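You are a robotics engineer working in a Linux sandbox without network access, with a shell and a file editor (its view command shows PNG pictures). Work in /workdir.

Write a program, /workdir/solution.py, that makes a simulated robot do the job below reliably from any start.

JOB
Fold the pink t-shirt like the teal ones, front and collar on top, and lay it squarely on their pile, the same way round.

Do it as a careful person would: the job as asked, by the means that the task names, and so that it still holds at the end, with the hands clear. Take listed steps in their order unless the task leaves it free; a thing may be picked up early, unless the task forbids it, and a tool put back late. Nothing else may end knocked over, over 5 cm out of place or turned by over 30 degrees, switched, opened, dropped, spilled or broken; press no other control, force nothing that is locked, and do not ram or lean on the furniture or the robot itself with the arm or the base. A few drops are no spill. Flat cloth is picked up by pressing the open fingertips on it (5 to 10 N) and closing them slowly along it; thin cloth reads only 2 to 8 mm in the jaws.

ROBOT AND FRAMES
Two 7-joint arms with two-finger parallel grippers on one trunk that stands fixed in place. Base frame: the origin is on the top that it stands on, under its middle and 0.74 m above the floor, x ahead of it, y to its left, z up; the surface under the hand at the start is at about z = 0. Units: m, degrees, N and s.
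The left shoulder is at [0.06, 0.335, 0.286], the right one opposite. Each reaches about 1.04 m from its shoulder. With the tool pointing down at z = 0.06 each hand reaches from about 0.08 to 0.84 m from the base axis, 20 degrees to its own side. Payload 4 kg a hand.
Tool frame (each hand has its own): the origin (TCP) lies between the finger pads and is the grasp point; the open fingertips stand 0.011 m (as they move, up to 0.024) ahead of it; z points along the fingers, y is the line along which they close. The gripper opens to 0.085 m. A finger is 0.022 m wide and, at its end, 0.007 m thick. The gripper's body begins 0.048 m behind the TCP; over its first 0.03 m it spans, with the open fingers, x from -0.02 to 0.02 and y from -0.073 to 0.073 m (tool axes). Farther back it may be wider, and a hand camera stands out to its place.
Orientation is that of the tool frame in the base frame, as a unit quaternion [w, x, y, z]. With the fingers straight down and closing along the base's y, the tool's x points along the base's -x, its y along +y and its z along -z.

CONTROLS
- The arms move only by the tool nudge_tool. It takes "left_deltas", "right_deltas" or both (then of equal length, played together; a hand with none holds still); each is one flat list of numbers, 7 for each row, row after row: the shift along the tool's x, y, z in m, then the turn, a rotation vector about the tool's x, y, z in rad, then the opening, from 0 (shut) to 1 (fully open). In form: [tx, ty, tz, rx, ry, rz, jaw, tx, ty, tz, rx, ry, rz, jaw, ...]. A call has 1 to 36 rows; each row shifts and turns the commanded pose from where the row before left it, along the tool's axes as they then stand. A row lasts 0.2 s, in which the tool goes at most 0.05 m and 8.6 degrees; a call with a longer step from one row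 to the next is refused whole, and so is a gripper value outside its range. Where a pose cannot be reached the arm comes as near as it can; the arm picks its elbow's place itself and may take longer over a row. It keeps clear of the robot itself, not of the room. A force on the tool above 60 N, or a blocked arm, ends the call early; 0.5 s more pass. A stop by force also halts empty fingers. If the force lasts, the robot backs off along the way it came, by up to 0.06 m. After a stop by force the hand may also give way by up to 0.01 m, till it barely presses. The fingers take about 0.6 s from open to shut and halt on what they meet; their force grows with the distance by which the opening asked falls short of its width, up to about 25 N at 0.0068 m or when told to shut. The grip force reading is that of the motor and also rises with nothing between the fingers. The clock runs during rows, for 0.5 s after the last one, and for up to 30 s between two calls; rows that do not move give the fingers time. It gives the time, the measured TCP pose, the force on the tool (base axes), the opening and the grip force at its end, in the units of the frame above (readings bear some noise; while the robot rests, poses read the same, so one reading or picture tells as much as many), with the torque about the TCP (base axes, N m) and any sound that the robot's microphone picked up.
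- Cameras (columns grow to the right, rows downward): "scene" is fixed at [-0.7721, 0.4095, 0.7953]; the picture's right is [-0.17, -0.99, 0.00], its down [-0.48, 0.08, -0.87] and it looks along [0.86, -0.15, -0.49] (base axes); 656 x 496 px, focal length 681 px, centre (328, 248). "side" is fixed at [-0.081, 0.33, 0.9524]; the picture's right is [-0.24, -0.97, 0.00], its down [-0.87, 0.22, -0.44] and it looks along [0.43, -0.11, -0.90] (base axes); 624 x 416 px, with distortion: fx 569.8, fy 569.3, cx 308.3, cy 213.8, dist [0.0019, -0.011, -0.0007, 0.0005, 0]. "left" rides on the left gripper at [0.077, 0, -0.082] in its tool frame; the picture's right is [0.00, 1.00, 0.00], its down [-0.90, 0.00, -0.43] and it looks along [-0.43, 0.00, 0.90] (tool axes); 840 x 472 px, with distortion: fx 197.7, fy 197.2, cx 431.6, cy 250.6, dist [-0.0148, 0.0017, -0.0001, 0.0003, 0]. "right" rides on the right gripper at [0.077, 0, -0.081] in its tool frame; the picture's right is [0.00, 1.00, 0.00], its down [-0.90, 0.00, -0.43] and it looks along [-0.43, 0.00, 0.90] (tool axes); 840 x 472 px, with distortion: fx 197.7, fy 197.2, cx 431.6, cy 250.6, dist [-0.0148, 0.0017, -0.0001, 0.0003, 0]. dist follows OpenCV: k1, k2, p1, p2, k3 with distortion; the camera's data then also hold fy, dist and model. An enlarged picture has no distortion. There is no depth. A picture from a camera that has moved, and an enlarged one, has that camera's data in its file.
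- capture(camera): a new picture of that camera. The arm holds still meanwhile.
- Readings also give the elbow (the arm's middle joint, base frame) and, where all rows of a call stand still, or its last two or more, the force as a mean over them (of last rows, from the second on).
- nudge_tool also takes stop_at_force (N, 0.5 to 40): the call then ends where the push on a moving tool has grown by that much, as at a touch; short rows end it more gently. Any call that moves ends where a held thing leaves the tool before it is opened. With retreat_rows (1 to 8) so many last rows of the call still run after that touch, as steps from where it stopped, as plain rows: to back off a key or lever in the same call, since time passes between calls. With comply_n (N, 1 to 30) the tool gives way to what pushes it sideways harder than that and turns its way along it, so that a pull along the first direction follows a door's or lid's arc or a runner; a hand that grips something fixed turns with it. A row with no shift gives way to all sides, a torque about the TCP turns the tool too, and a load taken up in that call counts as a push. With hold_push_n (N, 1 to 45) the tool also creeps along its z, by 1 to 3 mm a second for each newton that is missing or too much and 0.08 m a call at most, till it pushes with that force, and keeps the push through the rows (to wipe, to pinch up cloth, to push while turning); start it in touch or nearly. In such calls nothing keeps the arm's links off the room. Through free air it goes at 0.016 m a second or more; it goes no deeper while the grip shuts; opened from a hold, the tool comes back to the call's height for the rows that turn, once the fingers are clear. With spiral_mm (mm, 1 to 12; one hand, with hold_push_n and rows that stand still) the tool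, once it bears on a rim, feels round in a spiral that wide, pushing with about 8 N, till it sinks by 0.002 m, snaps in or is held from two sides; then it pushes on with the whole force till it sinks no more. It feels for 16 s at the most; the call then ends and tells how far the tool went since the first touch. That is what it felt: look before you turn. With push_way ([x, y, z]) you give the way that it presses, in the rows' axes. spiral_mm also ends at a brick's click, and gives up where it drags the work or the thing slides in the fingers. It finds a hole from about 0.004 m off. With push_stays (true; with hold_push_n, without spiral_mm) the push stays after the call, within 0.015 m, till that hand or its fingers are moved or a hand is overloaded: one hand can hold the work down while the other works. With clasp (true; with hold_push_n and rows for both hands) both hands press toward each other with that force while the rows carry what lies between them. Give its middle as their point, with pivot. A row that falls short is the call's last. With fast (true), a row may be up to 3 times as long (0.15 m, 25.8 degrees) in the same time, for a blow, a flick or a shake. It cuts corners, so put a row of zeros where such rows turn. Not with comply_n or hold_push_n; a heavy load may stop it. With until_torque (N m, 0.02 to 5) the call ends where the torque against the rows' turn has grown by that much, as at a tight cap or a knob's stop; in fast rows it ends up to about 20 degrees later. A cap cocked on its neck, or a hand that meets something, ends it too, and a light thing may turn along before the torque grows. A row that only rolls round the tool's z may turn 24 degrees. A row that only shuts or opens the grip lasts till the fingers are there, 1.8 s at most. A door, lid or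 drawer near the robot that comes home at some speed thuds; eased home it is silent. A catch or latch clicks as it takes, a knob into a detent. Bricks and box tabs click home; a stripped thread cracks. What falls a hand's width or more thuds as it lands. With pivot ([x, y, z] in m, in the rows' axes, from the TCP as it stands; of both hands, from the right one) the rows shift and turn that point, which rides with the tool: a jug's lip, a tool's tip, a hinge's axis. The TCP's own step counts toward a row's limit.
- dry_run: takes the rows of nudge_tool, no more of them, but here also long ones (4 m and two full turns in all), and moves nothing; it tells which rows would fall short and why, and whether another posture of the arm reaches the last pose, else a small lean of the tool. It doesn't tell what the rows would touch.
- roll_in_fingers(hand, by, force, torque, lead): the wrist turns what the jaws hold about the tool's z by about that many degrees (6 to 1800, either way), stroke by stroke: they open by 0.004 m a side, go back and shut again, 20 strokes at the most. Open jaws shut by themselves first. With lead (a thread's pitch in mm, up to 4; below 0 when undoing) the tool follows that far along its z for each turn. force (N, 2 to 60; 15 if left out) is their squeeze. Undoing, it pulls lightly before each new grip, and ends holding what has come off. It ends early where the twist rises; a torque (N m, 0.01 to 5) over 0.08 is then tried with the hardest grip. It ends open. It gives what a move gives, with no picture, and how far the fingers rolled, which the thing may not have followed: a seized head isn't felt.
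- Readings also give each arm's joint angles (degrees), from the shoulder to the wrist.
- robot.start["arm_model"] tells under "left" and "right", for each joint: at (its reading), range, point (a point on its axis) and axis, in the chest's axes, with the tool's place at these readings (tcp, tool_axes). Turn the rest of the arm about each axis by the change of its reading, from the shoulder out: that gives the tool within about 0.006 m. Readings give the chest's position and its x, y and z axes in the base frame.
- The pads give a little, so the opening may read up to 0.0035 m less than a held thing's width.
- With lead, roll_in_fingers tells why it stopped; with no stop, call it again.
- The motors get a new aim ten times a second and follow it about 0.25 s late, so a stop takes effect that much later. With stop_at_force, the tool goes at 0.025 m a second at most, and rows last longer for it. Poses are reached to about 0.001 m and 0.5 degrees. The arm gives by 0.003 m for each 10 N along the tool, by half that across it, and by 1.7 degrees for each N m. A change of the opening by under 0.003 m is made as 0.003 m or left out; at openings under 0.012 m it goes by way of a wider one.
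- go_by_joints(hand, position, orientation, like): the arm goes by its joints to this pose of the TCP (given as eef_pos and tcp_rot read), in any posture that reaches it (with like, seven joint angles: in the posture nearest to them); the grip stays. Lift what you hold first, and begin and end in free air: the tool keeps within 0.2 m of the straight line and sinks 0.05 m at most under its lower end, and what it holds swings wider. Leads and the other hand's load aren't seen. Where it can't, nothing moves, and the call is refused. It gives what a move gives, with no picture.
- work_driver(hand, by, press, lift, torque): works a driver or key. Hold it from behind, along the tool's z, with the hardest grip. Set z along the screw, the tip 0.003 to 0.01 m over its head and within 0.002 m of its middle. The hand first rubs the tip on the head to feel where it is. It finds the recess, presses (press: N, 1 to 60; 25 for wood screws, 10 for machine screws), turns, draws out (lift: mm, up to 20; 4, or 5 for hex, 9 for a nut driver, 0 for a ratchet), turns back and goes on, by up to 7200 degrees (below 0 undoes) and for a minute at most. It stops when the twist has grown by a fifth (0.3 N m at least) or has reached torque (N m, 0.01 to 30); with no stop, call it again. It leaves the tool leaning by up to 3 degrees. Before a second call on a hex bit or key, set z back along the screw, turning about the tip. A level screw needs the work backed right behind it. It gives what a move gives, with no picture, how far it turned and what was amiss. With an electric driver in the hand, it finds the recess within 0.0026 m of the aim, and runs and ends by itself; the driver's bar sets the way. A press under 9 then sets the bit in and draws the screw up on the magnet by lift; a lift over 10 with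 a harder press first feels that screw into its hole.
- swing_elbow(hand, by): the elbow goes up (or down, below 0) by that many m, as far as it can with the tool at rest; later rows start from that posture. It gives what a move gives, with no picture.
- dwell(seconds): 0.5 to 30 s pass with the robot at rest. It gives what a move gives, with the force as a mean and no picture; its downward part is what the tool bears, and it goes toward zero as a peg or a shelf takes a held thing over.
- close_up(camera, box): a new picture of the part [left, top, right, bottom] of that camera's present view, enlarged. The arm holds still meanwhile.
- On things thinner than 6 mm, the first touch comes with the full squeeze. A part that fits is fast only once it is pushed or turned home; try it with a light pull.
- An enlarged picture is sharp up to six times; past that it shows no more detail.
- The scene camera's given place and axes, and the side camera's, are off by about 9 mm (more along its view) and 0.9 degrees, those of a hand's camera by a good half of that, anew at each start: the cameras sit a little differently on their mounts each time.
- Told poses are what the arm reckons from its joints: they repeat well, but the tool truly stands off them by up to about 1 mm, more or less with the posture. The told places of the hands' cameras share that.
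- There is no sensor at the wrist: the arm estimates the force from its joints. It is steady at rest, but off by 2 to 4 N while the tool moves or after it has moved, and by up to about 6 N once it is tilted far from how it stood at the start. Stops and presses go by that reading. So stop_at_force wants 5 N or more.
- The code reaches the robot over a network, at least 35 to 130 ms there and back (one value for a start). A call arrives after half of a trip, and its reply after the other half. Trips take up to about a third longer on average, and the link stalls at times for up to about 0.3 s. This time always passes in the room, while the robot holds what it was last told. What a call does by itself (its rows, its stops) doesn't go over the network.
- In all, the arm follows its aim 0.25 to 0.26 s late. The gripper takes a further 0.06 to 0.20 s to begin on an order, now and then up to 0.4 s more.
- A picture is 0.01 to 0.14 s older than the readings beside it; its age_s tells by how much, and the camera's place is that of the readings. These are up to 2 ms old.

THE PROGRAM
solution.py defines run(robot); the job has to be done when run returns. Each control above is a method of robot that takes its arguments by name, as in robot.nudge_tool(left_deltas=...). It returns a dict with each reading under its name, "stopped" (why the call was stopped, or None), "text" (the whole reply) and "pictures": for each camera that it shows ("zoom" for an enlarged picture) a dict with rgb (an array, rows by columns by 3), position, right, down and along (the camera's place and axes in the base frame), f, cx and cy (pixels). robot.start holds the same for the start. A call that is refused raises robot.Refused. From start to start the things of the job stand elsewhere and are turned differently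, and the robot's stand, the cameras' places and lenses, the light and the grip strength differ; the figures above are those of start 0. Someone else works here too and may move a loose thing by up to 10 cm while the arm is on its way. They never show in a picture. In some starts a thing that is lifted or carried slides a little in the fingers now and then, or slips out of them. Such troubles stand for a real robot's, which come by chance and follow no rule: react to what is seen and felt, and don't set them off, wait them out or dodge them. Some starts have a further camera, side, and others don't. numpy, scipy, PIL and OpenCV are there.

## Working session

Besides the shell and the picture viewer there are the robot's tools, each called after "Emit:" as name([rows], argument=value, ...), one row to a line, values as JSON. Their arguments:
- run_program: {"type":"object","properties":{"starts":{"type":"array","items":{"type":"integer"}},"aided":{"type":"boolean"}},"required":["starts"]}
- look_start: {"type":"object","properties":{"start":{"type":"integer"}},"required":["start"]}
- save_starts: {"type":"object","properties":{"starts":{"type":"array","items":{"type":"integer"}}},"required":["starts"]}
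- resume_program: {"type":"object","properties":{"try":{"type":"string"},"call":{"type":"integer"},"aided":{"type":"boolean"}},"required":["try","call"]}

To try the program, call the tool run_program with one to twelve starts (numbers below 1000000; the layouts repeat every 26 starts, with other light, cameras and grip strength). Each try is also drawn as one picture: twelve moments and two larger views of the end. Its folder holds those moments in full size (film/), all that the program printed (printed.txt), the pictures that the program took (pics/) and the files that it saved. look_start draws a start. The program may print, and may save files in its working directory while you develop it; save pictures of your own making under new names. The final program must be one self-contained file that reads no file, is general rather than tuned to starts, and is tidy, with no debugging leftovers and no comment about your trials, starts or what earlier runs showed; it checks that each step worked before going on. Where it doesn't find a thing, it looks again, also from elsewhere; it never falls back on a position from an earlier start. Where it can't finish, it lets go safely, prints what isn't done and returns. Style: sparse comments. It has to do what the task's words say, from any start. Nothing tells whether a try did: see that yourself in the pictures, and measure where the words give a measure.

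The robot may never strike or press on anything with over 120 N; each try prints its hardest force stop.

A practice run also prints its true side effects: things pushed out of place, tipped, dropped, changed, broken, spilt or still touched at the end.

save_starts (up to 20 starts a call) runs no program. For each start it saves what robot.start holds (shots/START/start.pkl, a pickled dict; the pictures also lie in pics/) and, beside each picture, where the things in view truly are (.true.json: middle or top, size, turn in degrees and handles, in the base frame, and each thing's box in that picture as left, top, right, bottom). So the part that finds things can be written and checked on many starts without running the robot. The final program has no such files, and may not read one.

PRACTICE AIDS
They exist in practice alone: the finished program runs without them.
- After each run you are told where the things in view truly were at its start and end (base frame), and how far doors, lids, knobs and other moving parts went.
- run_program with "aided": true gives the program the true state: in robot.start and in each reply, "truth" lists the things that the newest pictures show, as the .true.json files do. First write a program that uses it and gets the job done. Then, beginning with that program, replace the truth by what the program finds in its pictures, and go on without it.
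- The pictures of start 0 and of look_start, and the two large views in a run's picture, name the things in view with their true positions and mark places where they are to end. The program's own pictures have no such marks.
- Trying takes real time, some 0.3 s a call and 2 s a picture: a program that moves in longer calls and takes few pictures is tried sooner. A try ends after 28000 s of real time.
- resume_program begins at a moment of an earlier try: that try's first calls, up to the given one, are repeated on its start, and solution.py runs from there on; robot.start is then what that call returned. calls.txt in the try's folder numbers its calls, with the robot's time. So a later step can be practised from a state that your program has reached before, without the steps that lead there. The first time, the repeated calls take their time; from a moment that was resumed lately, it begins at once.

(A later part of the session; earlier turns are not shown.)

```bash
cd /workdir; ls; wc -l src/* x_exp.py; cat src/a_core.py
```

```text
base.py
kin.py
layouts.py
mock
p1.py
p2.py
p3.py
pics
runs
shots
solution.py
src
start0
tmp
x_exp.py
x_look.py
  390 src/a_core.py
  113 src/b_moves.py
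   62 src/c_sight.py
  237 x_exp.py
  802 total
"""Fold the pink t-shirt like the teal ones and lay it on their pile."""
import itertools

import cv2
import numpy as np
from scipy import ndimage, optimize
from scipy.spatial.transform import Rotation

HANDS = ('left', 'right')
UP = np.array([0.0, 0.0, 1.0])
JAW = 0.085
PAD = 0.022  # from the TCP to the ends of the shut fingers


def rot(axis, angle):
    angle = np.asarray(angle, float)
    i, j = (axis + 1) % 3, (axis + 2) % 3
    m = np.zeros(angle.shape + (3, 3))
    m[..., axis, axis] = 1
    m[..., i, i] = m[..., j, j] = np.cos(angle)
    m[..., j, i] = np.sin(angle)
    m[..., i, j] = -np.sin(angle)
    return m


def facing(yaw, tilt=0.0, side=0.0):
    """Fingers down, camera toward yaw; tilt swings the fingers toward the camera, side across it."""
    return rot(2, yaw) @ rot(1, -np.asarray(tilt)) @ rot(0, np.pi + np.asarray(side))


def rotvec(m):
    return Rotation.from_matrix(m).as_rotvec()


def turned(v):
    return Rotation.from_rotvec(v).as_matrix()


def wrap(a):
    return (a + np.pi) % (2 * np.pi) - np.pi


def unit(v):
    return v / (np.linalg.norm(v, axis=-1, keepdims=True) + 1e-12)


def heading(v):
    return np.arctan2(v[..., 1], v[..., 0])


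def along(a):
    return np.stack([np.cos(a), np.sin(a)], -1)


def perp(v):
    return np.stack([-v[..., 1], v[..., 0]], -1)


def dist(a, b):
    return np.linalg.norm(np.subtract(a, b), axis=-1)


def at(xy, z):
    return np.array([xy[0], xy[1], z], float)


def over(x, limit):
    return np.maximum(x - limit, 0)


# ---------------------------------------------------------------- arms

TOOL_BALLS = np.array([[0, 0, -0.22, 0.048], [0, 0, -0.14, 0.046], [0.05, 0.024, -0.163, 0.03], [0.05, -0.024, -0.163, 0.03],
                       [0, 0.024, -0.072, 0.039], [0, -0.024, -0.072, 0.039], [0.077, 0, -0.092, 0.024], [0, 0, -0.012, 0.026]])
RADII = np.r_[[0.066] * 3, [0.06] * 3, TOOL_BALLS[:, 3]]
POST = np.array([[0.01, 0, 0.05, 0.065]] + [[-0.06, 0, z, 0.03] for z in np.arange(0.1, 1.0, 0.05)])


class Arm:
    """The arm with its elbow up: angles are swing, shoulder, elbow, forearm roll, wrist, hand roll."""

    def __init__(self, model, chest):
        pts = np.array(model['point']) + chest
        self.shoulder = at(pts[0], pts[1, 2])
        self.upper, self.fore = dist(pts[3], pts[1]), dist(pts[5], pts[3])
        self.hand = dist(np.array(model['tcp']) + chest, pts[5])
        self.sign = np.sign(model['axis'][0][2])
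        self.limit = np.radians(model['range'])[[0, 1, 3, 4, 5, 6], 1]
        self.column = np.array([[*self.shoulder[:2], z, 0.052] for z in np.arange(0.03, 0.3, 0.05)])

    def solve(self, p, r):
        w = p - self.hand * r[..., 2] - self.shoulder
        reach = np.linalg.norm(w, axis=-1)
        bend = np.arccos(np.clip((reach ** 2 - self.upper ** 2 - self.fore ** 2) / (2 * self.upper * self.fore), -1, 1))
        lean = (np.arctan2(np.hypot(w[..., 0], w[..., 1]), w[..., 2])
                - np.arctan2(self.fore * np.sin(bend), self.upper + self.fore * np.cos(bend)))
        swing = heading(w)
        m = rot(1, -lean - bend) @ rot(2, -swing) @ r * [-1, -1, 1]
        roll = wrap(2 * np.arctan2(m[..., 1, 2], m[..., 0, 2])) / 2
        m = rot(2, -roll) @ m
        wrist = np.arctan2(m[..., 0, 2], m[..., 2, 2])
        return np.stack([swing, lean, bend, roll, wrist, np.arctan2(m[..., 1, 0], m[..., 1, 1])], -1)

    def links(self, q):
        upper = rot(2, q[..., 0]) @ rot(1, q[..., 1])
        fore = upper @ rot(1, q[..., 2])
        r = fore @ rot(2, q[..., 3]) @ rot(1, q[..., 4]) @ rot(2, q[..., 5]) * [-1, -1, 1]
        elbow = self.shoulder + self.upper * upper[..., 2]
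        wrist = elbow + self.fore * fore[..., 2]
        return wrist + self.hand * r[..., 2], r, elbow, wrist

    def balls(self, q, elbow=None):
        p, r, usual, wrist = self.links(q)
        elbow = usual if elbow is None else elbow
        arm = [a + (b - a) * k / 3 for a, b in ((self.shoulder, elbow), (elbow, wrist)) for k in (1, 2, 3)]
        return np.concatenate([np.stack(arm, -2), p[..., None, :] + TOOL_BALLS[:, :3] @ np.swapaxes(r, -1, -2)], -2)

    def strain(self, q):
        """Above 1 near the joints' ends and the singular postures."""
        d = np.degrees(np.abs(q))
        room = np.degrees(self.limit) - d
        return ((over(14, room[..., [0, 5]]) / 5) ** 2).sum(-1) + (over(7, room[..., 2]) / 2.5) ** 2 \
            + (over(10, room[..., 4]) / 4) ** 2 + (over(32, d[..., 2]) / 8) ** 2 + (over(d[..., 3], 35) / 25) ** 2 \
            + (over(d[..., 5], 110) / 120) ** 2

    def drift(self, path, q):
        """The angles and elbow places that the least joint motion gives along a path of poses."""
        q, angles, elbows = np.insert(q, 2, 0), [], []
        for goal, turn in path:
            for _ in range(2):
                r, p, axes, points = np.eye(3), self.shoulder, [], []
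                for axis, angle, length in zip((2, 1, 2, 1, 2, 1, 2), q, (0, 0, self.upper, 0, self.fore, 0, self.hand)):
                    axes.append(r[:, axis])
                    points.append(p)
                    r = r @ rot(axis, angle)
                    p = p + length * r[:, 2]
                jacobian = np.c_[np.cross(axes, p - points), axes].T
                error = np.r_[goal - p, np.cross((r * [-1, -1, 1]).T, turn.T).sum(0) / 2]
                q = q + jacobian.T @ np.linalg.solve(jacobian @ jacobian.T + 1e-4 * np.eye(6), error)
            angles.append(np.delete(q, 2))
            elbows.append(points[3])
        return np.array(angles), np.array(elbows)

    def joints(self, q):
        s = self.sign
        return np.degrees([s * q[0], q[1], 0, q[2], -s * q[3], q[4], -s * q[5]])


def gap(a, ra, b, rb):
    d = (a * a).sum(-1)[..., :, None] + (b * b).sum(-1)[..., None, :] - 2 * a @ np.swapaxes(b, -1, -2)
    return (np.sqrt(np.maximum(d, 0)) - ra[:, None] - rb).min((-1, -2))


def crowding(clearance):
    return (over(0.03, clearance) / 0.014) ** 2


def lines(start, poses, pace=None, swing=0.145):
    """Straight lines through the poses, the hands in step."""
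    rows, last = {h: [] for h in poses}, dict(start)
    for goals in zip(*poses.values()):
        goals = dict(zip(poses, goals))
        turn = {h: rotvec(last[h][1].T @ g['r']) for h, g in goals.items()}
        n = int(np.ceil(max(max(dist(g['p'], last[h][0]) / (pace or g['speed']), np.linalg.norm(turn[h]) / swing, 0.5)
                            for h, g in goals.items())))
        for h, g in goals.items():
            p, r = last[h]
            rows[h] += [(p + (g['p'] - p) * i / n, r @ turned(turn[h] * i / n)) for i in range(1, n + 1)]
            last[h] = g['p'], g['r']
    return rows


class Way:
    """A place for the fingertips. The jaws close along `jaws` (any way if None), give or take `slack` degrees;
    `level` keeps both tips at one height."""

    def __init__(self, p, jaws=None, slack=0, level=False, speed=0.04):
        self.p, self.jaws, self.slack, self.level, self.speed = np.array(p, float), jaws, slack, level, speed


class Planner:
    def __init__(self, start):
        self.arm = {h: Arm(start['arm_model'][h], np.array(start['chest position'])) for h in HANDS}
        self.fixed = np.vstack([POST] + [a.column for a in self.arm.values()])
        self.walls = []

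    def hindrance(self, hand, q, angles=None, elbow=None):
        arm = self.arm[hand]
        b = arm.balls(q, elbow)
        cost = arm.strain(q) if angles is None else arm.strain(angles * [1, 1, 1, 0.3, 1, 1])
        cost = cost + crowding(gap(b[..., 3:, :], RADII[3:], self.fixed[:, :3], self.fixed[:, 3]) + 0.005)
        cost = cost + crowding((b[..., :-1, 2] - RADII[:-1]).min(-1) + 0.005)
        for normal, offset in self.walls:
            cost = cost + crowding((offset - b[..., :2] @ normal - RADII).min(-1) - 0.01)
        return cost, b

    def choices(self, hand, way, most=70):
        if way.jaws is None:
            yaws, twist = np.radians(np.arange(0, 360, 30)), np.zeros(12)
        else:
            offs = np.radians(np.arange(-(way.slack // 15), way.slack // 15 + 1) * 15)
            twist = np.r_[offs, offs + np.pi]
            yaws = way.jaws + np.pi / 2 + twist
        tilts = np.radians([0, -10, 10, -20, 20, -30, 30, -40, 40])
        sides = np.radians([0] if way.level else [0, -15, 15, -30, 30])
        k, tilt, side = (g.ravel() for g in np.meshgrid(np.arange(len(yaws)), tilts, sides))
        r = facing(yaws[k], tilt, side)
        p = way.p - PAD * r[..., 2] + np.outer(0.011 * np.abs(np.sin(tilt)) * way.level, UP)
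        q = self.arm[hand].solve(p, r)
        cost, balls = self.hindrance(hand, q)
        hard = cost.copy()
        cost = cost + (tilt / 0.6) ** 2 * (1.0 if way.level else 0.25) + (side / 0.6) ** 2 * 0.4
        cost = cost + 0.3 * (wrap(2 * twist[k]) / 2) ** 2 / np.radians(max(way.slack, 15)) ** 2
        rank = np.zeros(len(k))
        for i in range(len(yaws)):
            rank[k == i] = cost[k == i].argsort().argsort()
        keep = np.lexsort((cost, rank + 100 * (hard > 12)))[:most]
        return dict(p=p[keep], r=r[keep], q=q[keep], cost=cost[keep], hard=hard[keep], balls=balls[keep], twist=twist[k][keep],
                    bound=way.jaws is not None)

    def plan(self, tracks, now=None):
        """Best tool orientations along both hands' tracks: total cost, worst hindrance, poses by hand."""
        count = len(tracks['left'])
        steps = [[self.choices(h, tracks[h][k]) for h in HANDS] for k in range(count)]
        total, back, pairs = None, [], []
        for k, (a, b) in enumerate(steps):
            pair = crowding(gap(a['balls'][:, None], RADII, b['balls'][None], RADII))
            pairs.append(pair)
            here = pair + a['cost'][:, None] + b['cost']
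            if k == 0:
                if now:
                    first = [self.change(now[h], c) for h, c in zip(HANDS, steps[0])]
                    here = here + first[0].T + first[1]
                total = here
                continue
            ta, tb = (self.change(u, v) for u, v in zip(steps[k - 1], steps[k]))
            part = total[:, None, :] + ta[:, :, None]
            ia, part = part.argmin(0), part.min(0)
            part = part[:, :, None] + tb[None]
            back.append((ia, part.argmin(1)))
            total = part.min(1) + here
        i, j = np.unravel_index(total.argmin(), total.shape)
        picks = [(i, j)]
        for ia, ib in back[::-1]:
            j = ib[i, j]
            i = ia[i, j]
            picks.insert(0, (i, j))
        worst = max(pair[i, j] + max(a['hard'][i], b['hard'][j]) for pair, (a, b), (i, j) in zip(pairs, steps, picks))
        poses = {h: [dict({key: s[n][key][ij[n]] for key in ('p', 'r', 'q', 'twist')}, speed=w.speed, bound=s[n]['bound'])
                     for s, ij, w in zip(steps, picks, tracks[h])] for n, h in enumerate(HANDS)}
        return total.min(), worst, poses

    def rehearse(self, poses):
        """The worst hindrance on the lines between the poses, with the elbows where they would drift."""
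        rows = lines({h: (poses[h][0]['p'], poses[h][0]['r']) for h in HANDS}, poses, pace=0.06, swing=0.25)
        cost, balls = 0, []
        for h in HANDS:
            q = self.arm[h].solve(*(np.array(x) for x in zip(*rows[h])))
            c, b = self.hindrance(h, q, *self.arm[h].drift(rows[h], poses[h][0]['q']))
            cost = cost + c
            balls.append(b)
        return (cost + crowding(gap(balls[0], RADII, balls[1], RADII))).max()

    def choose(self, options, rehearsals=4):
        """The best of several (cost, steps, label): its cost, worst hindrance, poses and label."""
        plans = []
        for extra, steps, label in options:
            cost, worst, poses = self.plan({h: [s[h] for s in steps] for h in HANDS})
            plans.append([cost + extra, worst, poses, label])
        plans.sort(key=lambda plan: plan[0])
        for k, plan in enumerate(plans[:rehearsals]):
            if k and plan[0] > min(p[0] for p in plans[:k]):
                break
            worst = self.rehearse(plan[2])
            plan[:2] = plan[0] + over(worst, plan[1]), max(worst, plan[1])
        return min(plans[:max(rehearsals, 1)], key=lambda plan: plan[0])

    @staticmethod
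    def change(u, v):
        dq = np.atleast_2d(u['q'])[:, None] - v['q']
        dq[..., 5] += dq[..., 3] * np.cos(v['q'][:, 4])
        cost = (dq ** 2) @ [0.5, 0.5, 0.5, 0.5, 1.0, 0.4] + 100.0 * (np.abs(dq[..., 5]) > 2.6) + 100.0 * (np.abs(dq[..., 3]) > 1.7)
        ru = u['r'].reshape(-1, 3, 3)
        cost = cost + 2.0 * ((ru[:, None, :, 2] - v['r'][:, :, 2]) ** 2).sum(-1)
        if u['bound'] and v['bound']:
            cost = cost + 5.0 * wrap(np.atleast_1d(u['twist'])[:, None] - v['twist']) ** 2
        return cost


class Robot:
    def __init__(self, robot):
        self.link, self.state = robot, robot.start
        self.planner = Planner(robot.start)
        self.arm = self.planner.arm
        self.jaw = {h: min(1.0, robot.start[h + '_opening'] / JAW) for h in HANDS}

    def pose(self, hand):
        w, x, y, z = self.state[hand + '_tcp_rot']
        return np.array(self.state[hand + '_eef_pos']), Rotation.from_quat([x, y, z, w]).as_matrix()

    def tip(self, hand):
        p, r = self.pose(hand)
        return p + PAD * r[:, 2]

    def posture(self, hand):
        return self.arm[hand].solve(*self.pose(hand))

    def holds(self, hand):
        return self.jaw[hand] == 0 and self.state[hand + '_opening'] > 0.0009

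    def play(self, rows, **options):
        """rows: for each hand a list of (position, rotation, opening). Returns why it stopped, if it did."""
        for first in range(0, len(next(iter(rows.values()))), 36):
            args = {}
            for hand, path in rows.items():
                p, r = self.pose(hand)
                flat = []
                for p1, r1, jaw in path[first:first + 36]:
                    longest = 0.14 if options.get('fast') else 0.0495
                    shift, turn = r.T @ (p1 - p), rotvec(r.T @ r1)
                    shift *= min(1, longest / (np.linalg.norm(shift) + 1e-12))
                    turn *= min(1, 3 * longest / (np.linalg.norm(turn) + 1e-12))
                    flat += [*shift, *turn, min(max(jaw, 0), 1)]
                    p, r = p + r @ shift, r @ turned(turn)
                args[hand + '_deltas'] = [float(v) for v in flat]
                self.jaw[hand] = flat[-1]
            self.state = self.link.nudge_tool(**args, **options)
            if self.state['stopped']:
                return self.state['stopped']
        return None

    def rows(self, poses, jaw=None):
        rows = lines({h: self.pose(h) for h in poses}, poses)
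        return {h: [(p, r, (jaw or {}).get(h, self.jaw[h])) for p, r in rows[h]] for h in rows}

    def follow(self, poses, jaw=None, **options):
        return self.play(self.rows(poses, jaw), **options)

    def shift(self, moves, speed=0.04, jaw=None, **options):
        return self.follow({h: [dict(p=self.pose(h)[0] + d, r=self.pose(h)[1], speed=speed)] for h, d in moves.items()}, jaw, **options)

    def straighten(self, hand, q=None):
        """Brings the elbow back over the line from shoulder to hand, and the arm to the angles q if given."""
        arm = self.arm[hand]
        p, r = self.pose(hand) if q is None else arm.links(q)[:2]
        like = arm.joints(self.posture(hand) if q is None else q)
        if np.abs(like - self.state[hand + '_joint angles']).max() < 12:
            return True
        x, y, z, w = Rotation.from_matrix(r).as_quat()
        try:
            self.state = self.link.go_by_joints(hand=hand, position=p.tolist(), orientation=[float(v) for v in (w, x, y, z)],
                                                like=like.tolist())
        except self.link.Refused:
            return False
        return not self.state['stopped']

    def travel(self, goal, jaw=None):
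        """Empty hands through free air to the arm angles in goal."""
        for _ in range(3):
            start = {h: self.posture(h) for h in HANDS}
            end = {h: goal.get(h, start[h]) for h in HANDS}
            s = np.linspace(0, 1, 241)
            timings = [(s, s), (s ** 0.5, s ** 2), (s ** 2, s ** 0.5), (np.minimum(2 * s, 1), over(2 * s, 1)),
                       (over(2 * s, 1), np.minimum(2 * s, 1))]
            best = None
            for n, (timing, rise) in enumerate(itertools.product(timings, ((0, 0), (1, 1), (1, 0), (0, 1)))):
                q, balls, cost = {}, [], 0
                for h, t, up in zip(HANDS, timing, rise):
                    q[h] = start[h] + np.outer(t, end[h] - start[h])
                    q[h] = q[h] + np.outer(np.sin(np.pi * t) * up * (h in goal), [0, -0.25, 0, 0, 0.25, 0])
                    c, b = self.planner.hindrance(h, q[h][::8])
                    floor = min(b[0, -1, 2], b[-1, -1, 2], 0.13) - 0.005
                    cost = cost + c + (over(floor, b[:, -1, 2]) / 0.01) ** 2
                    balls.append(b)
                cost = (cost + crowding(gap(balls[0], RADII, balls[1], RADII))).max() + 0.02 * n
                if best is None or cost < best[0]:
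                    best = cost, q
            path = {h: self.arm[h].links(best[1][h])[:2] for h in HANDS}
            effort = np.max([np.maximum(dist(p[1:], p[:-1]) / 0.044, np.linalg.norm(
                rotvec(np.swapaxes(r[:-1], 1, 2) @ r[1:]), axis=1) / 0.13) for p, r in path.values()], 0)
            effort = np.r_[0, np.cumsum(effort)]
            marks = np.searchsorted(effort, np.linspace(0, effort[-1], int(effort[-1]) + 2)[1:]).clip(0, 240)
            marks[-1] = 240
            self.play({h: [(path[h][0][i], path[h][1][i], (jaw or {}).get(h, self.jaw[h])) for i in marks] for h in HANDS})
            for h in HANDS:
                self.straighten(h)
            if all(dist(self.pose(h)[0], path[h][0][-1]) < 0.006
                   and np.linalg.norm(rotvec(self.pose(h)[1].T @ path[h][1][-1])) < 0.05 for h in HANDS):
                return True
        return False
```

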